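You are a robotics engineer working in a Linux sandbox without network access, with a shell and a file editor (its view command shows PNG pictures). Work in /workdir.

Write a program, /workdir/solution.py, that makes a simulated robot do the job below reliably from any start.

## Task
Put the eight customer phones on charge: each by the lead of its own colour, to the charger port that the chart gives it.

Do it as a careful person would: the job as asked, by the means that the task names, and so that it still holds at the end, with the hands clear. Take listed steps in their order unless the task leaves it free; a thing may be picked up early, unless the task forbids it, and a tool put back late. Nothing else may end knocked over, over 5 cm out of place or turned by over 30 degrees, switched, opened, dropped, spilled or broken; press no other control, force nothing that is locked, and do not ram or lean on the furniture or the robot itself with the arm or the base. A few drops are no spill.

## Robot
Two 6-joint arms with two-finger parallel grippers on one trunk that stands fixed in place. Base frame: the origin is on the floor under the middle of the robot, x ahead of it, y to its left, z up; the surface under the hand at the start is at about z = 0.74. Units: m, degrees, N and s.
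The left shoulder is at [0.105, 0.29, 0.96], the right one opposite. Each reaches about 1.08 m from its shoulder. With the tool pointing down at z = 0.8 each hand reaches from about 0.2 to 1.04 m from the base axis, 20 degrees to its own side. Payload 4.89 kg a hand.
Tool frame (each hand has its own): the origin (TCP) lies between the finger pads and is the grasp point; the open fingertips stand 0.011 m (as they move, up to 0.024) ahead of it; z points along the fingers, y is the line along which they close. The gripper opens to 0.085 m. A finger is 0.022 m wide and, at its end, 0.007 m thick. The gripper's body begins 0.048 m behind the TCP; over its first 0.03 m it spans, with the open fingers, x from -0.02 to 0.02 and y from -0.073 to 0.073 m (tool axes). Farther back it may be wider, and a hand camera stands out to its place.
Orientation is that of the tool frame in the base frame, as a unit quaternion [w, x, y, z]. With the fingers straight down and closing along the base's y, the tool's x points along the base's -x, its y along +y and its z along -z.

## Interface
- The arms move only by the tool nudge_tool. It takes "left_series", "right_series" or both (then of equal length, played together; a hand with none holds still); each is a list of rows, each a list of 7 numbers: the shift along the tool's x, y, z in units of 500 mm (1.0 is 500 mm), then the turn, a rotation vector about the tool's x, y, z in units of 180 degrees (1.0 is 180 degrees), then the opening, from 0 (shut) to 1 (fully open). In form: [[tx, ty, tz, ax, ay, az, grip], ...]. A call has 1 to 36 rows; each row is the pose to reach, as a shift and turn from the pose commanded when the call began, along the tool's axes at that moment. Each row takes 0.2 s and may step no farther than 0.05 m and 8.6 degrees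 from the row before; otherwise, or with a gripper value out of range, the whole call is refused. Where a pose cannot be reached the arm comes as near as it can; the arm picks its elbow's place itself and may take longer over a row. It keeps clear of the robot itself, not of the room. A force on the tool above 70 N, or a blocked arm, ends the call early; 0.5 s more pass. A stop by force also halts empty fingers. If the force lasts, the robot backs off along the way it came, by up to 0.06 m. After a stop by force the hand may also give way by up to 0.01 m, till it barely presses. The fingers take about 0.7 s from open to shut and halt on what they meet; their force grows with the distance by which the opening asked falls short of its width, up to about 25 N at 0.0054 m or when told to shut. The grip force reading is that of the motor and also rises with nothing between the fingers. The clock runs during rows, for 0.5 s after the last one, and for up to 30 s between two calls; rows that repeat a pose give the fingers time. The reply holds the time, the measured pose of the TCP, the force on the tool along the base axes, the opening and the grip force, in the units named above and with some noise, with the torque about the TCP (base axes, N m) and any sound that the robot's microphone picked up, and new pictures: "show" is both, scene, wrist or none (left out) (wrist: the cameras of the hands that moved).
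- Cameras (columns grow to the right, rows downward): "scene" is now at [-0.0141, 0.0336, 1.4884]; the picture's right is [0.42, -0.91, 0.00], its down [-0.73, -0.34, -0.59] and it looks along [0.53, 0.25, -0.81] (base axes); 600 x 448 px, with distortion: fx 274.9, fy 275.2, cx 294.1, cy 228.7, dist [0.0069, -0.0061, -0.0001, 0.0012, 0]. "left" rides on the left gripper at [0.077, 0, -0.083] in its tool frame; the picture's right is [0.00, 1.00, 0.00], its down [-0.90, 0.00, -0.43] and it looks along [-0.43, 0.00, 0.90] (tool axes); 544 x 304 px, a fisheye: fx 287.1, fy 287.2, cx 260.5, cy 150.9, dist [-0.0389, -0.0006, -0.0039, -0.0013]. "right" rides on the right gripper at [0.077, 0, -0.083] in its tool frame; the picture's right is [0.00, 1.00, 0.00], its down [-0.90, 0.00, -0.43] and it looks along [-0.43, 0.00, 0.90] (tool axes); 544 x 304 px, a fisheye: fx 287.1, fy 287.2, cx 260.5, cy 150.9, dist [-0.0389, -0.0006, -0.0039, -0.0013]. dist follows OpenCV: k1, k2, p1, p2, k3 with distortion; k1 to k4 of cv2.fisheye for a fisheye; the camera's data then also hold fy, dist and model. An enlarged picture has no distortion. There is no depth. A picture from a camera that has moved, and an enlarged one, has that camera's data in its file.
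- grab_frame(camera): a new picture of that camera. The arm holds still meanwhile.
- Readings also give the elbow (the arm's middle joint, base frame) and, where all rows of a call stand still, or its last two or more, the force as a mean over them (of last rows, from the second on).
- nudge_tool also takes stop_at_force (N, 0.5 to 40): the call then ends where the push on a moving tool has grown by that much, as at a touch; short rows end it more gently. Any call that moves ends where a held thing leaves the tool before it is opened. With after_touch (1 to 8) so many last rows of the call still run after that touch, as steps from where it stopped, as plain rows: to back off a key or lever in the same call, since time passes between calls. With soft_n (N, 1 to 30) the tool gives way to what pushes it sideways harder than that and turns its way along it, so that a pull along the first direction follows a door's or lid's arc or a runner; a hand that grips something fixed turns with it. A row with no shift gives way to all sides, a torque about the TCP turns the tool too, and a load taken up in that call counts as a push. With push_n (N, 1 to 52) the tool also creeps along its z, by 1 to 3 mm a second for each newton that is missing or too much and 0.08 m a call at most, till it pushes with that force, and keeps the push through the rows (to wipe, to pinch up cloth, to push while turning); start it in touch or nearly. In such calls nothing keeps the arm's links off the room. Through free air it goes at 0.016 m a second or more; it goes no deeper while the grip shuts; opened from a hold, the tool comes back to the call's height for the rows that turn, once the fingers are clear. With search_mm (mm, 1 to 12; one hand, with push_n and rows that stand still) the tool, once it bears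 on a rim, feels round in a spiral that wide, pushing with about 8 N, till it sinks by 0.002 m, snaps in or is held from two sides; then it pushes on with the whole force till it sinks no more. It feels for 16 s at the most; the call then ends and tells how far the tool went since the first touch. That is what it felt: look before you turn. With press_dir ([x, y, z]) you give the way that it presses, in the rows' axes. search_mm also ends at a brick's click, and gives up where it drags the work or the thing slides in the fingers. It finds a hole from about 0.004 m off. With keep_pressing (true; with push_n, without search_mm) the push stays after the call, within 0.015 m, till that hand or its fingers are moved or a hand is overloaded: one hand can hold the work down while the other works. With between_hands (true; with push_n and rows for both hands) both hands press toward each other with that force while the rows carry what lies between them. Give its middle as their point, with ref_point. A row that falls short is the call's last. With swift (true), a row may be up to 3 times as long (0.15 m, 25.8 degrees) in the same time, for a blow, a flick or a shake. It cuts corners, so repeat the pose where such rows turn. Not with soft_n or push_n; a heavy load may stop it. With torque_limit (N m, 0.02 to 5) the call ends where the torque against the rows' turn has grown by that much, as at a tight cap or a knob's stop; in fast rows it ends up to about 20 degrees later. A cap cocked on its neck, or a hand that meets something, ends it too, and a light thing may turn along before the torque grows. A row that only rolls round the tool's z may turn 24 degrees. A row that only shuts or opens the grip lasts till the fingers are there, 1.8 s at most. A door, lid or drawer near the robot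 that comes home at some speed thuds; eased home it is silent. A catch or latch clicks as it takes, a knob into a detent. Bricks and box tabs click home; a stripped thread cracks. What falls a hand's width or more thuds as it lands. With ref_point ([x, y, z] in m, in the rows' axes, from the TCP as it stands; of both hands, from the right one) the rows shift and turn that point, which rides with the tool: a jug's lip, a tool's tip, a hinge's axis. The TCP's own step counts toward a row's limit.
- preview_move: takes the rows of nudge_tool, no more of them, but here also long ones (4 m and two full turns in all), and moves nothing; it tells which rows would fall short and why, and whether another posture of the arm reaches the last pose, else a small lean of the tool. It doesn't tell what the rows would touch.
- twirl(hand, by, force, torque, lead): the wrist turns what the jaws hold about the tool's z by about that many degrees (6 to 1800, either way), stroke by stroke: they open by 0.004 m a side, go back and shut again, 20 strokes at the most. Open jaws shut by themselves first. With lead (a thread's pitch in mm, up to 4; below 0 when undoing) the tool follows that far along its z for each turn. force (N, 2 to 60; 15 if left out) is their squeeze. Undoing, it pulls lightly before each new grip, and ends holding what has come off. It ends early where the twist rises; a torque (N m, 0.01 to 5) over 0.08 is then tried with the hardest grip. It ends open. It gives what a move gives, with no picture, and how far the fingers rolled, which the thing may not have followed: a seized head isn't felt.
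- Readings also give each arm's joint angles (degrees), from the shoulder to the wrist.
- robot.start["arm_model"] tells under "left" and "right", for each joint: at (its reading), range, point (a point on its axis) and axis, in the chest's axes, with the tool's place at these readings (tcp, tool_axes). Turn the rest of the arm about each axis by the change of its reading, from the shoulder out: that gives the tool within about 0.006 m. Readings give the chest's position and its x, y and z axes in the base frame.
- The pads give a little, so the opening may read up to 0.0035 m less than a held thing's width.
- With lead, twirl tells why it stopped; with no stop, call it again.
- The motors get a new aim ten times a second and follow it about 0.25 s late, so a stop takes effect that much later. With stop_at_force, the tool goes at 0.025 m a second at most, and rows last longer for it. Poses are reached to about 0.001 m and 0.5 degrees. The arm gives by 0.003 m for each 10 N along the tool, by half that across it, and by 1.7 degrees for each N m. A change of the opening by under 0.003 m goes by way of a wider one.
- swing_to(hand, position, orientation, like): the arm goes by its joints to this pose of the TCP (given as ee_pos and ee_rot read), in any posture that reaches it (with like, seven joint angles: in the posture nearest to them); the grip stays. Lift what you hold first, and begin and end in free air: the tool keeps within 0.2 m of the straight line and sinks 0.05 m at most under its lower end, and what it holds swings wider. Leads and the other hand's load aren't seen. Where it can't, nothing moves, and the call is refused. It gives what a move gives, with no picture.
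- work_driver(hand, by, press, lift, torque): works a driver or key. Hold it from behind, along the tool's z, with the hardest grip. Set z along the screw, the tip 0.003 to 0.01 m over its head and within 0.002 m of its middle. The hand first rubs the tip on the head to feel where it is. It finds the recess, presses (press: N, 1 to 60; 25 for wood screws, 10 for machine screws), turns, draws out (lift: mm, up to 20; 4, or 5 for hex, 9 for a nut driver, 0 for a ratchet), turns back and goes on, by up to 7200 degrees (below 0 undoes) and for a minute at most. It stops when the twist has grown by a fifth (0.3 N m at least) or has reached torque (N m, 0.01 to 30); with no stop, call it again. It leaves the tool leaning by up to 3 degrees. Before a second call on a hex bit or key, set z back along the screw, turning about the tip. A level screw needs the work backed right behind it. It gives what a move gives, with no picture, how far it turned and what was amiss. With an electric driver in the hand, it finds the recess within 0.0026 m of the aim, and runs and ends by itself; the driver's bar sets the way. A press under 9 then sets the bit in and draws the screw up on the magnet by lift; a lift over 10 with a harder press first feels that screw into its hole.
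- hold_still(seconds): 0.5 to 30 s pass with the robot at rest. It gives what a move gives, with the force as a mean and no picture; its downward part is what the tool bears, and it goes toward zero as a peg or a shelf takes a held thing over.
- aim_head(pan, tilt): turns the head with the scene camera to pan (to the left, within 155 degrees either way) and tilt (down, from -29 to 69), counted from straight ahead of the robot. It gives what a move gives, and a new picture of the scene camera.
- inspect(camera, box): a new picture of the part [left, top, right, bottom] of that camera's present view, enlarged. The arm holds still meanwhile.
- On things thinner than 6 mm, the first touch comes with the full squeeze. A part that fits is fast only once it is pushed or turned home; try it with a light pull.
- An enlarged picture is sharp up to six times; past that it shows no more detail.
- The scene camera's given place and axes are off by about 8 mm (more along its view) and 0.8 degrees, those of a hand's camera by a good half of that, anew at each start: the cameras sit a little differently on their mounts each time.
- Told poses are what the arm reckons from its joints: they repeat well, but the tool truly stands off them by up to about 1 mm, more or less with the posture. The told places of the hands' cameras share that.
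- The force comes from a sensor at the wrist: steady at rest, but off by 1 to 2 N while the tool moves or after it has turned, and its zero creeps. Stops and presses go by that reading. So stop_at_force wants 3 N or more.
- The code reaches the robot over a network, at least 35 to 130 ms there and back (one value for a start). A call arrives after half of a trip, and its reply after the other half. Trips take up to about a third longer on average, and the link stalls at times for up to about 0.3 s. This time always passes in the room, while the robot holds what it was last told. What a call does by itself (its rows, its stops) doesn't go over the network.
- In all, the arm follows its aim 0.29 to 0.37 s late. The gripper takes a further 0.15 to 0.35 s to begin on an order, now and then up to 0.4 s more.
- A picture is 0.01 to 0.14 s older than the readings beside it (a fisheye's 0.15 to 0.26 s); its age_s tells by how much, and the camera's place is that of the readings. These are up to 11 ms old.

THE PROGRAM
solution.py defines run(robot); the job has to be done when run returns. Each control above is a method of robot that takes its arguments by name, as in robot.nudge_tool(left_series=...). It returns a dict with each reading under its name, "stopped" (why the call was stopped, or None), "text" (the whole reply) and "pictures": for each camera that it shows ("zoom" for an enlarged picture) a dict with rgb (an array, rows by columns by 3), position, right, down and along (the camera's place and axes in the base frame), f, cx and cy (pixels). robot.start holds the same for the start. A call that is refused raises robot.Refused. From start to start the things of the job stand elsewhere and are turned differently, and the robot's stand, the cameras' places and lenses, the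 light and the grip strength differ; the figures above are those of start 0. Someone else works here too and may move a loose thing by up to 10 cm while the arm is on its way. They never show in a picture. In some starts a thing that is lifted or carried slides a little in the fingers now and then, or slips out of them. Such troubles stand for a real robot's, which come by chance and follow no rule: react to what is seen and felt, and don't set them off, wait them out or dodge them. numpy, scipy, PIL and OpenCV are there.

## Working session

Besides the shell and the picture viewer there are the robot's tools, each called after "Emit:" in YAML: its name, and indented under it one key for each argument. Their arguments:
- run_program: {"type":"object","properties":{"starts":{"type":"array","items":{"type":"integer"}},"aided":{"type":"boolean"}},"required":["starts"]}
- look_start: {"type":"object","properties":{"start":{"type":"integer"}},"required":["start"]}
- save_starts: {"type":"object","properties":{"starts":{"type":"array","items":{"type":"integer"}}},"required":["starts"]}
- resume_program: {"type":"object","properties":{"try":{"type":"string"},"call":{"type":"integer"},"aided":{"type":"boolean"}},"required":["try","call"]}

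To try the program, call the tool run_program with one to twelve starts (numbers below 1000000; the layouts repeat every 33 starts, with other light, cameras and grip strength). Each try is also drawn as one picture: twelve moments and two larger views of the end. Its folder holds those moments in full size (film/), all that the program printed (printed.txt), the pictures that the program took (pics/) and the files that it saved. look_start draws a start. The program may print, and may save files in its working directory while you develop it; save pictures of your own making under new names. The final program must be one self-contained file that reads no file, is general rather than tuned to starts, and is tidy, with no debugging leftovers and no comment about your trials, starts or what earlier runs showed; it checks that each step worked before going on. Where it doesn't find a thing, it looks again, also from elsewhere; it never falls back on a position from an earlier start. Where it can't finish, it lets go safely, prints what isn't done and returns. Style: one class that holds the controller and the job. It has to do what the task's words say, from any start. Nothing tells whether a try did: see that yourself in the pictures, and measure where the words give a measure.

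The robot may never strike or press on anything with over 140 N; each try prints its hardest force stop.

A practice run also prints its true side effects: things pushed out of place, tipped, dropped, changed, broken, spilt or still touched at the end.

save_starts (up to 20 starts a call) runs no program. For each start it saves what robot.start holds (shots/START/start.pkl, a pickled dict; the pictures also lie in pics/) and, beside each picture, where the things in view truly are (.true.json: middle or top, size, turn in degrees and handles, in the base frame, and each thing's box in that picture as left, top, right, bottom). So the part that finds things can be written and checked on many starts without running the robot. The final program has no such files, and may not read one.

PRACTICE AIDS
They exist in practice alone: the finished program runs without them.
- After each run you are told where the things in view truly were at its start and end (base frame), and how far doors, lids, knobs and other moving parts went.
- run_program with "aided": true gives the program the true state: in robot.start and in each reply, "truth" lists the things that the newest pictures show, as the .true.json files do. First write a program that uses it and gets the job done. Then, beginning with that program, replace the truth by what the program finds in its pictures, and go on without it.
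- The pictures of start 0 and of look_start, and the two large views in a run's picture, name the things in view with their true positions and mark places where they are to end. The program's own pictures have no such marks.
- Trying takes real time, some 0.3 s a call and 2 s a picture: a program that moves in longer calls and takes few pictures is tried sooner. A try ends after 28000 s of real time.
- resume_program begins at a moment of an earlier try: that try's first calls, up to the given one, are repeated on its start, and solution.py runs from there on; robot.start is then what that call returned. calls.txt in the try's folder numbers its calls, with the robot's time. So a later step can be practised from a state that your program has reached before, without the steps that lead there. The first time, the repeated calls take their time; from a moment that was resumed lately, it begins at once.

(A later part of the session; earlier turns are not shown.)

View /workdir/tmp/a.png

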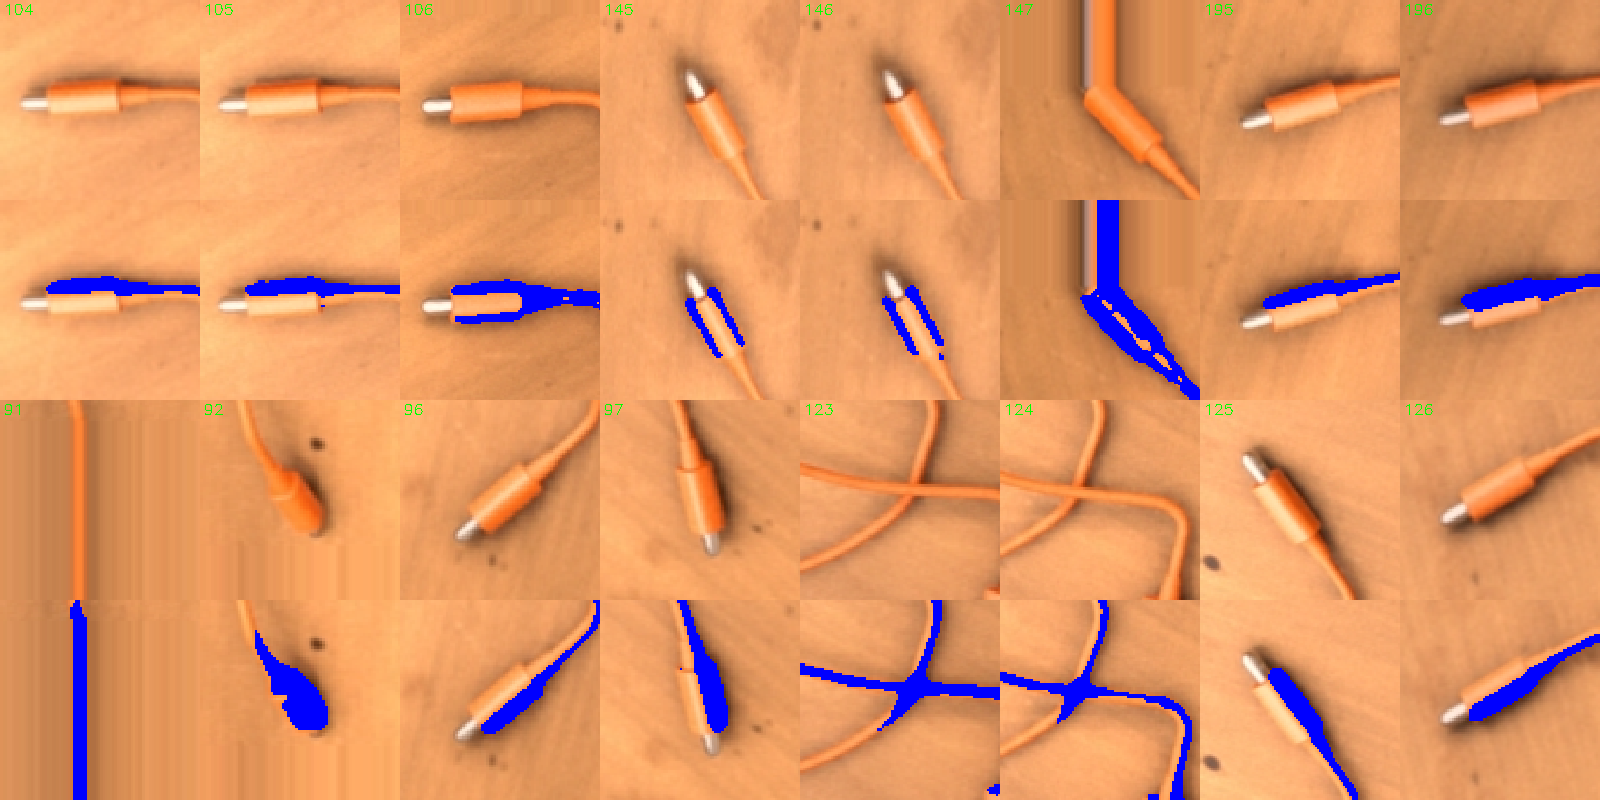

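```bash
cd /workdir && ls src runs | tail -40 && wc -l src/*.py && cat src/b_vis.py
```

```text
026_start356
026_start359
026_start360
026_start361
026_start362
027_start287
027_start360
027_start367
027_start369
027_start371
027_start378
027_start382
027_start384
027_start385
027_start387
027_start390
027_start391
028_start385
029_start360
030_start390
031_start400
031_start401
031_start402
031_start403
031_start404
031_start405
031_start406
031_start407
031_start408
031_start409
031_start410
031_start411

src:
a_geom.py
b_vis.py
c_plug.py
d_grip.py
e_main.py
z_dev.py
   270 src/a_geom.py
   189 src/b_vis.py
   292 src/c_plug.py
   103 src/d_grip.py
  1053 src/e_main.py
    91 src/z_dev.py
  1998 total
# ---------------------------------------------------------------- pictures

def project(view, points):
    local = into(view.frame, points)
    return view.centre + view.f * local[..., :2] / np.maximum(local[..., 2:], 0.005)


def on_level(view, pixels, height):
    """Where the rays through these pixels meet a level plane."""
    flat = (np.asarray(pixels, float) - view.centre) / view.f
    rays = np.concatenate([flat, np.ones_like(flat[..., :1])], -1) @ view.frame[:3, :3].T
    return view.frame[:3, 3] + rays * (height - view.frame[2, 3]) / np.minimum(rays[..., 2:], -0.01)


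def pixels_per_mm(view, point):
    return view.f * MM / max(into(view.frame, point)[2], 0.03)


def sample(image, pixels, outside=0.0):
    """The image's values at pixel positions of any shape."""
    flat = np.asarray(pixels, np.float32).reshape(-1, 2)
    padded = np.resize(flat, (len(flat) // 512 + 1, 512, 2))
    values = cv2.remap(image, padded, None, cv2.INTER_LINEAR, borderValue=(outside,) * 4)
    return values.reshape(-1, *image.shape[2:])[:len(flat)].reshape(
        np.shape(pixels)[:-1] + image.shape[2:])


def in_picture(view, pixels, margin=2):
    size = np.array(view.rgb.shape[1::-1])
    return ((pixels > margin) & (pixels < size - 1 - margin)).all(-1)


def tint(rgb):
    """Logarithmic colour: red against green, blue against green, and brightness."""
    log = np.log(np.asarray(rgb, np.float32) + 8)
    return np.stack([log[..., 0] - log[..., 1], log[..., 2] - log[..., 1], log.mean(-1)], -1)


def spot_station(view):
    """The station's rough pose: a grey box on bare wood with a row of gaudy phones behind."""
    colours = tint(cv2.GaussianBlur(view.rgb, (0, 0), 1.0))
    desk = project(view, grid(np.linspace(0.4, 0.6, 20), np.linspace(-0.3, 0.5, 40), [DESK_HEIGHT]))
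    off = colours - np.median(sample(colours, desk[in_picture(view, desk)]), 0)
    unlike_wood = np.linalg.norm(off[..., :2], axis=-1)
    unlike_grey = np.linalg.norm(off[..., :2] + tint(WOOD)[:2], axis=-1)
    along = np.linspace(-0.12, 0.12, 25)
    features = (
        (np.clip(-off[..., 2] / 0.6, 0, 1), grid([-0.026], along, [0.008, 0.025, 0.055])),
        (np.clip((unlike_wood - unlike_grey) / 0.2, 0, 1), grid([-0.015, 0.015], along, [0.062])),
        (np.clip(np.minimum(unlike_wood, unlike_grey) / 0.4, 0, 1),
         grid([0.078, 0.11], along, [0.12, 0.14])),
        (np.clip(1 - unlike_wood / 0.3, 0, 1), grid([-0.045, -0.06], along, [0.0])),
        (np.clip(1 - unlike_wood / 0.3, 0, 1), grid([-0.026], [-0.15, 0.145], [0.02, 0.04, 0.06])))
    places = grid(np.arange(0.35, 0.9, 0.005), np.arange(-0.2, 0.55, 0.005), [DESK_HEIGHT])
    best, found = 0.0, None
    for yaw in range(-12, 13, 3):
        score = sum(sample(image.astype(np.float32),
                           project(view, places[:, None] + points @ turned(yaw).T)).mean(1)
                    for image, points in features) / len(features)
        if score.max() > best:
            best, found = score.max(), pose(places[score.argmax()], turned(yaw))
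    return found, best


def lens_pixel(lens, ray):
    """The pixel of a camera's plain picture that looks along a ray in the camera's axes."""
    side = np.hypot(*ray[:2]) + 1e-9
    radius = side / ray[2]
    if "fisheye" in lens.get("model", ""):
        angle = np.arctan2(side, ray[2])
        radius = angle * np.polyval([*lens["dist"][::-1], 1], angle ** 2)
    return np.array([lens["cx"], lens["cy"]]) + lens["f"] * radius * ray[:2] / side


def view_of(picture):
    told = pose(picture["position"], np.array([picture[k] for k in ("right", "down", "along")]).T)
    return Record(rgb=np.asarray(picture["rgb"], np.float32), f=picture["f"], told=told, frame=told,
                  centre=np.array([picture["cx"], picture["cy"]]), pads=None)


def name_colours(view, points, slack):
    """Which of the eight colours is at each of eight points, and the worst mismatch."""
    wanted = tint([colour.rgb for colour in COLOURS.values()])
    tints = tint(cv2.GaussianBlur(view.rgb, (0, 0), 1.0))
    steps = np.linspace(-slack, slack, 21) / MM * pixels_per_mm(view, points.mean(0))
    answers = []
    for seen in sample(tints, project(view, points) + grid(steps, steps)[:, None]):
        unlike = np.linalg.norm(
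            ((seen - seen.mean(0))[:, None] - (wanted - wanted.mean(0))) * [1, 1, 0.5], axis=-1)
        pairs = linear_sum_assignment(unlike ** 2)
        answers.append((unlike[pairs].max(), [list(COLOURS)[k] for k in pairs[1]]))
    return min(answers)[::-1]


def hidden_pixels(view, solids):
    """The pixels that these convex solids cover; each is given by its corners."""
    hidden = np.zeros(view.rgb.shape[:2], np.uint8)
    for corners in solids:
        depths = into(view.frame, corners)[:, 2] - 0.02
        cuts = [a + (b - a) * ahead / (ahead - behind)
                for (a, ahead), (b, behind) in product(zip(corners, depths), repeat=2)
                if ahead > 0 >= behind]
        if depths.max() > 0:
            pixels = project(view, np.vstack([corners[depths > 0], *cuts]))
            cv2.fillConvexPoly(hidden, cv2.convexHull(pixels.astype(np.int32)), 1)
    return cv2.dilate(hidden, np.ones((5, 5))) > 0


def beyond_desk(view):
    """The pixels that look past the desk's edges."""
    pixels = np.dstack(np.indices(view.rgb.shape[:2])[::-1])
    return box_distance(on_level(view, pixels, 0.0), [DESK]) > MM


def find_lamps(view, height):
    """The pixels of all small bright green dots."""
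    size = view.f * 0.0028 / np.linalg.norm(
        on_level(view, np.array(view.rgb.shape[1::-1]) / 2, height) - view.frame[:3, 3])
    reach = int(max(5, size * 1.2))
    smooth = cv2.GaussianBlur(view.rgb, (0, 0), reach / 5)
    green = smooth[..., 1] - (smooth[..., 0] + smooth[..., 2]) / 2
    kernel = np.ones((2 * reach + 1,) * 2, np.uint8)
    dots = cv2.morphologyEx(green, cv2.MORPH_TOPHAT, kernel)
    found = []
    for row, col in np.argwhere((dots == cv2.dilate(dots, kernel)) & (dots > 12) & (green > 8)):
        patch = dots[max(row - reach, 0):row + reach + 1, max(col - reach, 0):col + reach + 1]
        if patch.shape != kernel.shape:
            continue
        patch = np.clip(patch - 0.4 * dots[row, col], 0, None)
        if not (patch[[0, -1]].any() or patch[:, [0, -1]].any()):
            found.append(np.array(ndimage.center_of_mass(patch))[::-1] + [col - reach, row - reach])
    return np.array(found).reshape(-1, 2)


def match_lamp_row(view, pixels, rough):
    """The station's pose from a picture that shows all eight lamps, or None."""
    points = on_level(view, pixels, rough[2, 3] + LAMPS[0, 2])
    for first, last in product(points, points):
        row = first - last
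        if abs(np.linalg.norm(row) - 0.21) < 0.012 and unit(row) @ rough[:3, 1] > 0.9:
            if cKDTree(points).query(np.linspace(first, last, 8))[0].max() < 0.003:
                rot = spin(2, np.arctan2(-row[0], row[1]))
                return pose((first + last) / 2 - rot @ LAMPS.mean(0), rot)
    return None


def match_lamps(view, pixels, station):
    """The lamps that lie near the found dots, and these dots."""
    gap, nearest = cKDTree(LAMPS).query(
        into(station, on_level(view, pixels, station[2, 3] + LAMPS[0, 2])))
    return LAMPS[nearest[gap < 0.012]], pixels[gap < 0.012]


def spot_fingertip(view, tip):
    """The pixel at which a fingertip, given in the tool's frame, is truly seen."""
    per_mm = pixels_per_mm(view, tip)
    shifts = grid(*[np.arange(-6, 6.01, 0.1) * per_mm] * 2)
    tints, score = tint(cv2.GaussianBlur(view.rgb, (0, 0), 0.12 * per_mm)), 0
    for first, last in project(view, tip + FINGER_EDGES * [1, np.sign(tip[1]), 1]):
        lines = shifts[:, None] + np.linspace(first, last, 12)
        across = 0.2 * per_mm * unit(last - first)[::-1] * [1, -1]
        steps = sample(tints, lines + across) - sample(tints, lines - across)
        steps *= in_picture(view, lines, 5)[..., None]
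        score += np.linalg.norm(steps.mean(1), axis=1) ** 0.5
    return project(view, tip) + shifts[score.argmax()]


def adjust(sightings, fingers, station):
    """The station's pose and the camera's offset on its mount that best explain what it saw."""
    def solution(x):
        return station @ pose(x[:3] * MM, turned(x[3])), twist(x[4:] * np.repeat([0.003, 0.005], 3))

    def miss(view, frame, points, pixels):
        moved = Record(f=view.f, centre=view.centre, frame=frame)
        return (project(moved, points) - pixels).ravel() / pixels_per_mm(moved, points.mean(0))

    def misses(x):
        place, mount = solution(x)
        return np.concatenate([
            0.1 * x[4:],
            *(3 * miss(view, HAND_CAMERA @ mount, tip[None], pixel)
              for view, tip, pixel in fingers),
            *(miss(view, view.told @ mount, out_of(place, lamps), pixels)
              for view, lamps, pixels in sightings)])

    fit = least_squares(misses, np.zeros(10), loss="soft_l1", f_scale=0.3)
    return *solution(fit.x), np.median(abs(fit.fun[6:]))
```

```bash
cd /workdir && cat src/c_plug.py
```

```text
# ---------------------------------------------------------------- leads and plugs in pictures

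def colour_table():
    """Sample tints, taken against the wood, with their labels: 0 for the background."""
    def light(rgb):
        return (np.array(rgb, float) / 255) ** 2.2

    wood, rows = light(WOOD), []
    for shade in (0.08, 0.15, 0.3, 0.5, 0.7, 1.0, 1.4):
        grain = [(160, 112, 76), (138, 100, 76)] if shade <= 1 else []
        rows += [(0, shade * (light(rgb) + sheen)) for sheen in (0, 0.06)
                 for rgb in (WOOD, (160, 124, 78), *grain)]
    rows += [(0, light(np.array(cast) * grey)) for grey in (8, 20, 35, 55, 80, 105)
             for cast in ((1, 1, 1), (0.92, 1, 1.15), (1.15, 1, 0.88))]
    for label, (name, colour) in enumerate(COLOURS.items(), 1):
        fringe, *shares = (0.08, 0.3, 0.6, 1) if name == "white" else (0.25, 0.7, 1)
        rows += [(0, shade * (fringe * light(colour.rgb) + (1 - fringe) * wood))
                 for shade in (0.6, 1)]
        rows += [(label, shade * (share * light(colour.rgb) + (1 - share) * wood + sheen))
                 for shade, share, sheen in product((0.35, 0.5, 0.7, 1, 1.4), shares, (0, 0.05))]
        rows += [(label, light(rgb)) for rgb in GLOSS_AND_SHADE.get(name, ())]
    tints = tint(255 * np.array([value for _, value in rows]) ** (1 / 2.2)) - tint(WOOD)
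    cells = grid(*[np.arange(-TINT_CELLS, TINT_CELLS) + 0.5] * 3) * TINT_STEP
    nearest = cKDTree(tints * [1, 1, 0.5]).query(cells * [1, 1, 0.5])[1]
    return np.array([label for label, _ in rows], np.uint8)[nearest].reshape((2 * TINT_CELLS,) * 3)


def label_colours(view, table):
    """For each pixel the number of its lead colour, from 1, or 0."""
    overexposed = np.float32(view.rgb > 250)
    tints = tint(cv2.GaussianBlur(view.rgb + 15 * overexposed, (0, 0), 0.8))
    wood, desk = tint(WOOD), ~view.hidden | (view.hidden.mean() > 0.95)
    for reach in (0.3, 0.2, 0.15):
        like = desk & (np.linalg.norm(tints[..., :2] - wood[:2], axis=-1) < reach)
        like &= tints[..., 2] > np.percentile(tints[desk, 2], 75) - 0.7
        if like.mean() < 0.02:
            return np.zeros(like.shape, np.uint8)
        wood = np.median(tints[like], 0)
    small = cv2.resize(np.dstack([(tints - wood) * like[..., None], like]).astype(np.float32),
                       (32, 32), interpolation=cv2.INTER_AREA)
    small = cv2.GaussianBlur(small, (0, 0), 2.5)
    tints -= wood + cv2.resize(small[..., :3] / (small[..., 3:] + 0.01), like.shape[::-1])
    cells = np.clip(np.floor(tints / TINT_STEP) + TINT_CELLS, 0, 2 * TINT_CELLS - 1).astype(int)
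    return cv2.medianBlur(table[cells[..., 0], cells[..., 1], cells[..., 2]], 3)


def colour_mask(view, label, point):
    """1 where the picture shows that colour, with soft edges at the scale of the point."""
    per_mm = pixels_per_mm(view, point)
    kernel = cv2.getStructuringElement(cv2.MORPH_ELLIPSE, (2 * round(1.2 * per_mm) + 1,) * 2)
    mask = cv2.morphologyEx((view.labels == label).astype(np.uint8), cv2.MORPH_CLOSE, kernel)
    mask = np.where(view.hidden, 0.4, mask * (view.labels > 0))
    return cv2.GaussianBlur(mask.astype(np.float32), (0, 0), 0.6 * per_mm)


def ring(x, width, thick, corner):
    """Points round a rounded rectangle that stands across the plug at x."""
    angle = np.radians(np.arange(0, 360, 90)[:, None] + np.linspace(0.01, 89.99, 7)).ravel()
    cos, sin = np.cos(angle), np.sin(angle)
    return np.stack([np.full_like(cos, x), np.sign(cos) * (width / 2 - corner) + corner * cos,
                     np.sign(sin) * (thick / 2 - corner) + corner * sin], -1)


def plug_parts(shape):
    """The corner points of the body, the sleeve, the first bit of cable and the metal tip."""
    def rod(*stations):
        return np.vstack([ring(x, 2 * r, 2 * r, r) for x, r in stations])

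    bevel, end = 0.5 * MM, -shape.length - SLEEVE.length
    body = np.vstack([ring(x, shape.width - 2 * cut, shape.thick - 2 * cut, shape.round - cut)
                      for x, cut in ((0, bevel), (-bevel, 0),
                                     (bevel - shape.length, 0), (-shape.length, bevel))])
    return (body, rod((-shape.length, SLEEVE.wide), (end, SLEEVE.narrow)),
            rod((end + MM, CABLE.width), (end - 8 * MM, CABLE.width)),
            np.vstack([ring(*section) for section in shape.tip]))


def about_middle(frames, shape, six):
    """Plug poses shifted along their own axes and turned about the middle of the body."""
    return frames @ pose([-shape.length / 2, 0, 0]) @ twist(six) @ pose([shape.length / 2, 0, 0])


def plug_outline(view, shape, frame):
    """Points of the plug (own frame) on its outline, and outward normals in pixels.

    The shiny tip counts only where the view is of a held plug, whose flanks the pads hide.
    """
    parts = plug_parts(shape)
    pixels = [project(view, out_of(frame, part)).astype(np.float32) for part in parts]
    hulls = [cv2.convexHull(part, returnPoints=False)[:, 0] for part in pixels]
    eye = into(frame, view.frame[:3, 3])
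    per_mm = pixels_per_mm(view, frame[:3, 3])
    hiding = [(0, (1, 2, 3) if eye[0] > 0 else (1, 2)), (1, (0, 2)), (3, (0,))]
    points, normals = [], []
    for own, others in hiding if view.pads else hiding[:2]:
        loop = np.append(hulls[own], hulls[own][0])
        sides = np.diff(pixels[own][loop], axis=0)
        run = np.append(0, np.cumsum(np.linalg.norm(sides, axis=1)))
        marks = np.arange(0.01, run[-1], 0.7 * per_mm)
        spots = np.stack([np.interp(marks, run, c) for c in parts[own][loop].T], -1)
        places = out_of(frame, spots)
        free = np.array([max(cv2.pointPolygonTest(pixels[k][hulls[k]], tuple(pixel), True)
                             for k in others) < -0.4 * per_mm for pixel in project(view, places)])
        if view.pads and own == 0:
            free &= abs(into(view.pads.tool, places)[:, 1]) < view.pads.gap / 2 - 1.2 * MM
        points.append(spots[free])
        normals.append(unit(sides[np.searchsorted(run, marks[free]) - 1][:, ::-1] * [1, -1]))
    return np.vstack(points), np.vstack(normals)


def plug_likeness(views, masks, shape, frames):
    """How well plug poses match the masks of its colour: 1 at best."""
    score, place, axis = 0.0, frames[:, :3, 3], frames[:, :3, 0]
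    for view, mask in zip(views, masks):
        rim = max(1.1, 2.2 / pixels_per_mm(view, place[0])) * MM
        sight = unit(place - view.frame[:3, 3])
        across = unit(np.cross(axis, sight))

        def reach(way):
            return (abs((way * frames[:, :3, 1]).sum(1)) * (shape.width / 2 - shape.round)
                    + abs((way * frames[:, :3, 2]).sum(1)) * (shape.thick / 2 - shape.round)
                    + shape.round)

        half, slant = reach(across), np.minimum(abs((axis * sight).sum(1)), 0.9)
        end = (reach(np.cross(axis, across)) * slant + rim) / np.sqrt(1 - slant ** 2)
        rear, zero = -shape.length, 0 * half
        stations = np.linspace(-MM, rear + MM, 5)
        inner = [(x + zero, s * (half - MM)) for x in stations for s in (-1, -0.5, 0.5, 1)]
        inner += [(rear - x * MM + zero, zero) for x in (3, 5, 7, 9, 11)]
        outer = [(x + zero, s * (half + rim)) for x in stations for s in (-1, 1)]
        outer += [(end + shape.pale * shape.tip[-1, 0], s * half) for s in (-0.6, -0.2, 0.2, 0.6)]
        outer += [(end + MM, s * (half - 0.5 * MM)) for s in (-1, 1)]
        outer += [(rear - end - x * MM, s * (SLEEVE.wide + rim) + zero)
                  for x in (0, 1.5, 4) for s in (-1, 1)]
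        for sign, spots in ((1, inner), (-1, outer)):
            points = np.array([place + x[:, None] * axis + y[:, None] * across for x, y in spots])
            score = score + sign * sample(mask, project(view, points)).mean(0)
    return score / len(views)


def search_plug(views, masks, shape, guess, spread, random):
    """The best matching pose near a guess; spread is along and about the plug's own axes."""
    best, body = guess[None], plug_parts(shape)[0][::3]
    for scale in (1.0, 0.7, 0.5, 0.35, 0.25, 0.17, 0.1, 0.05):
        tries = np.vstack([best, about_middle(best[random.integers(len(best), size=1200)], shape,
                                              random.normal(size=(1200, 6)) * spread * scale)])
        lowest = carried(tries, body)[..., 2].min(1)
        score = (plug_likeness(views, masks, shape, tries) - 0.25 * tries[:, 2, 0] ** 2
                 - np.maximum(-30 * (lowest + MM), np.minimum(4 * abs(lowest), 0.06)))
        best = tries[np.argsort(-score)[:25]]
    return best[0], score.max()


def spot_plugs(view, label, shape, random):
    """The likeliest poses of such a plug on the desk, each with its likeness."""
    middle = on_level(view, np.array(view.labels.shape[::-1]) / 2, 0.0)
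    mask, per_mm = colour_mask(view, label, middle), pixels_per_mm(view, middle)
    depth = cv2.distanceTransform((mask > 0.5).astype(np.uint8), cv2.DIST_L2, 5) / per_mm
    pixels = np.argwhere((depth > 3) & (depth > cv2.dilate(depth, np.ones((5, 5))) - 0.7))[:, ::-1]
    if not len(pixels):
        return []
    places = on_level(view, random.permutation(pixels)[:300], 5 * MM)
    rots = turned(np.arange(0, 360, 15)[:, None], 0, np.array([0, 90])).reshape(-1, 3, 3)
    frames = (pose(places[:, None], rots) @ pose([shape.length / 2, 0, 0])).reshape(-1, 4, 4)
    score, found = plug_likeness([view], [mask], shape, frames), []
    while len(found) < 3 and score.max() > 0.4:
        plug, likeness = search_plug([view], [mask], shape, frames[score.argmax()],
                                     np.array([2 * MM, MM, MM, 0.1, 0.07, 0.07]), random)
        yaw, _, roll = Rotation.from_matrix(plug[:3, :3]).as_euler("ZYX", degrees=True)
        middle = on_level(view, project(view, out_of(plug, [-shape.length / 2, 0, 0])), 5 * MM)
        found.append((likeness, pose(middle, turned(yaw, 0, 90 * round(roll / 90)))
                      @ pose([shape.length / 2, 0, 0])))
        for spot in (places[score.argmax() // len(rots)], middle):
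            score[np.repeat(np.linalg.norm(places - spot, axis=1), len(rots)) < 0.016] = 0
    return found


def trace_lead(view, label):
    """The places on the desk that the largest patch of this colour covers; none if it is small."""
    mask = cv2.morphologyEx(np.uint8(view.labels == label), cv2.MORPH_OPEN, np.ones((2, 2)))
    patches = cv2.connectedComponents(cv2.dilate(mask, np.ones((15, 15))))[1] * mask
    largest = 1 + np.bincount(patches.ravel(), minlength=2)[1:].argmax()
    places = on_level(view, np.argwhere(patches == largest)[:, ::-1], CABLE.round)
    if len(places) and len(places) > 200 * pixels_per_mm(view, places[0]) ** 2:
        return places
    return places[:0]


def straight_stretches(places, random):
    """Poses, as of plugs, of straight bits of cable; first single strands that are near a plug."""
    tree, found = cKDTree(places), []
    plug = places[tree.query_ball_point(places, 6 * MM, return_length=True).argmax()]
    for place in random.permutation(places)[:60]:
        near = places[tree.query_ball_point(place, 0.014)]
        _, spread, axes = np.linalg.svd((near - near.mean(0)) / np.sqrt(len(near)), False)
        if spread[0] > 7 * MM and spread[1] < 3 * MM and np.linalg.norm(place - plug) > 0.04:
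            frame = pose(near.mean(0), turned(bearing_of(axes[0]))) @ pose([CABLE.length / 2, 0, 0])
            found.append(((spread[1] > 2.1 * MM) + np.linalg.norm(place - plug), frame))
    return [frame for _, frame in sorted(found, key=lambda stretch: stretch[0])]


def edge_offsets(view, pixels, normals, reach):
    """For each outline point, how far out the nearest strong edge lies and how strong it is."""
    steps = np.arange(-reach - 2, reach + 2.1, 0.5)
    along = normals[:, ::-1] * [1, -1]
    lines = pixels[:, None] + steps[:, None] * normals[:, None]
    profile = sum(sample(view.rgb, lines + s * along[:, None]) for s in (-1.5, 0, 1.5)) / 3
    slope = ndimage.gaussian_filter1d(profile, 1.8, axis=1, order=1)
    grey = slope.mean(-1, keepdims=True)
    strength = np.linalg.norm(grey + 2 * (slope - grey), axis=-1)
    peaks = (strength[:, 1:-1] >= strength[:, :-2]) & (strength[:, 1:-1] > strength[:, 2:])
    pick = 1 + (peaks * np.sqrt(strength[:, 1:-1]) * np.exp(-(steps[1:-1] / reach) ** 2)).argmax(1)
    before, at, after = (strength[np.arange(len(pick)), pick + k] for k in (-1, 0, 1))
    fine = np.clip((after - before) / np.maximum(2 * at - before - after, 1e-6) / 2, -1, 1)
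    return steps[pick] + 0.5 * fine, at * peaks.any(1)


def fit_plug(views, shape, guess, spread, reaches=(1.5, 0.9, 0.5, 0.35)):
    """Draws the plug's outline onto the edges. Gives the pose and the share that lies on one."""
    def placed(six):
        return about_middle(guess, shape, six[:6] * spread)

    def misses(unknowns):
        frame, slack = placed(unknowns), 0.12 * unknowns[6:].reshape(-1, 2)
        return np.concatenate([
            (((project(view, out_of(frame, points)) - edge) / per_mm + shift) * normals).sum(1)
            for view, shift, (points, edge, normals, per_mm) in zip(views, slack, seen)])

    eye = np.eye(6 + 2 * len(views))
    unknowns = 0 * eye[0]
    for reach in reaches:
        seen, weights, frame = [], [], placed(unknowns)
        for view in views:
            points, normals = plug_outline(view, shape, frame)
            pixels = project(view, out_of(frame, points))
            per_mm = pixels_per_mm(view, frame[:3, 3])
            offset, strength = edge_offsets(view, pixels, normals, max(reach * per_mm, 2.0))
            seen.append((points, pixels + offset[:, None] * normals, normals, per_mm))
            inside = in_picture(view, pixels, reach * per_mm + 3)
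            weights.append(np.minimum(strength / 4, 1) * inside)
        weights = np.concatenate(weights)
        for _ in range(4):
            miss = misses(unknowns)
            slopes = np.stack([misses(unknowns + 0.01 * e) - miss for e in eye], 1) / 0.01
            trust = slopes.T * weights / (1 + (miss / (0.2 * reach)) ** 2) / 0.15 ** 2
            unknowns = unknowns - np.linalg.solve(trust @ slopes + eye, trust @ miss + unknowns)
    return placed(unknowns), np.mean(np.exp(-(misses(unknowns) / 0.2) ** 2) * (weights > 0.3))


def measure_plug(views, label, shape, guess, random):
    """The pose of a plug that lies near the guess, and the share of its outline that is seen."""
    masks = [colour_mask(view, label, guess[:3, 3]) for view in views]
    spread = np.array([5 * MM, 5 * MM, 5 * MM, 0.5, 0.2, 0.25])
    rough, likeness = max(
        (search_plug(views, masks, shape, about_middle(guess, shape, [0, 0, 0, 0, 0, turn]),
                     spread * wider, random) for turn, wider in ((0, 1), (0, 2.5), (np.pi, 1.5))),
        key=lambda found: found[1])
    if likeness < 0.5:
        return rough, 0.0
    return max((fit_plug(views, shape, rough @ pose(rot=turned(roll=roll)), spread)
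                for roll in (0, -25, 25, -50, 50, 90)), key=lambda found: found[1])


def spot_socket(view, place, shape):
    """A phone's socket near this place: an even patch in an even case. None if it is hidden."""
    _, length, width, corner = shape.tip[0]
    hole, case = (np.vstack([ring(0, length + more, width + more, max(corner + more / 2, 0))
                             for more in sizes])[:, [1, 2, 0]]
                  for sizes in ((-2 * MM, -0.5 * MM), (3.2 * MM, 4 * MM)))
    places = place + grid(np.arange(-10, 10.1, 0.25), np.arange(-5, 5.1, 0.25), [0]) * MM
    tints = tint(cv2.GaussianBlur(view.rgb, (0, 0), 0.25 * pixels_per_mm(view, place)))
    inner, outer = (sample(tints, project(view, places[:, None] + part)) for part in (hole, case))
    uneven = sum(np.linalg.norm(part - part.mean(1, keepdims=True), axis=-1).mean(1)
                 for part in (inner, outer))
    score = np.linalg.norm(inner.mean(1) - outer.mean(1), axis=-1) - 2 * uneven
    return places[score > 0.93 * score.max()].mean(0) if score.max() > 0.15 else None


def standing_share(view, end):
    """How much of the place of a seated plug shows the lead's colour, its phone left aside."""
    heights, known = (3, 12), np.ones(view.colours.shape, np.float32)
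    if end.name == "phone":
        phone = box_at(end.socket, COLOURS[end.colour].half, 7 * MM, 0.1, 0)
        heights, known = (10, 25), known * ~hidden_pixels(view, [box_corners(phone)])
    across = unit(np.cross(end.socket - view.frame[:3, 3], UP))
    patch = MM * grid(np.linspace(-2.5, 2.5, 5), np.linspace(*heights, 8))
    points = end.socket + patch @ [across, UP]
    pixels = project(view, points + np.arange(-4, 5)[:, None, None] * MM * across)
    return np.max(sample(known * (view.colours == end.label), pixels).mean(1)
                  / np.maximum(sample(known, pixels).mean(1), 0.55))
```

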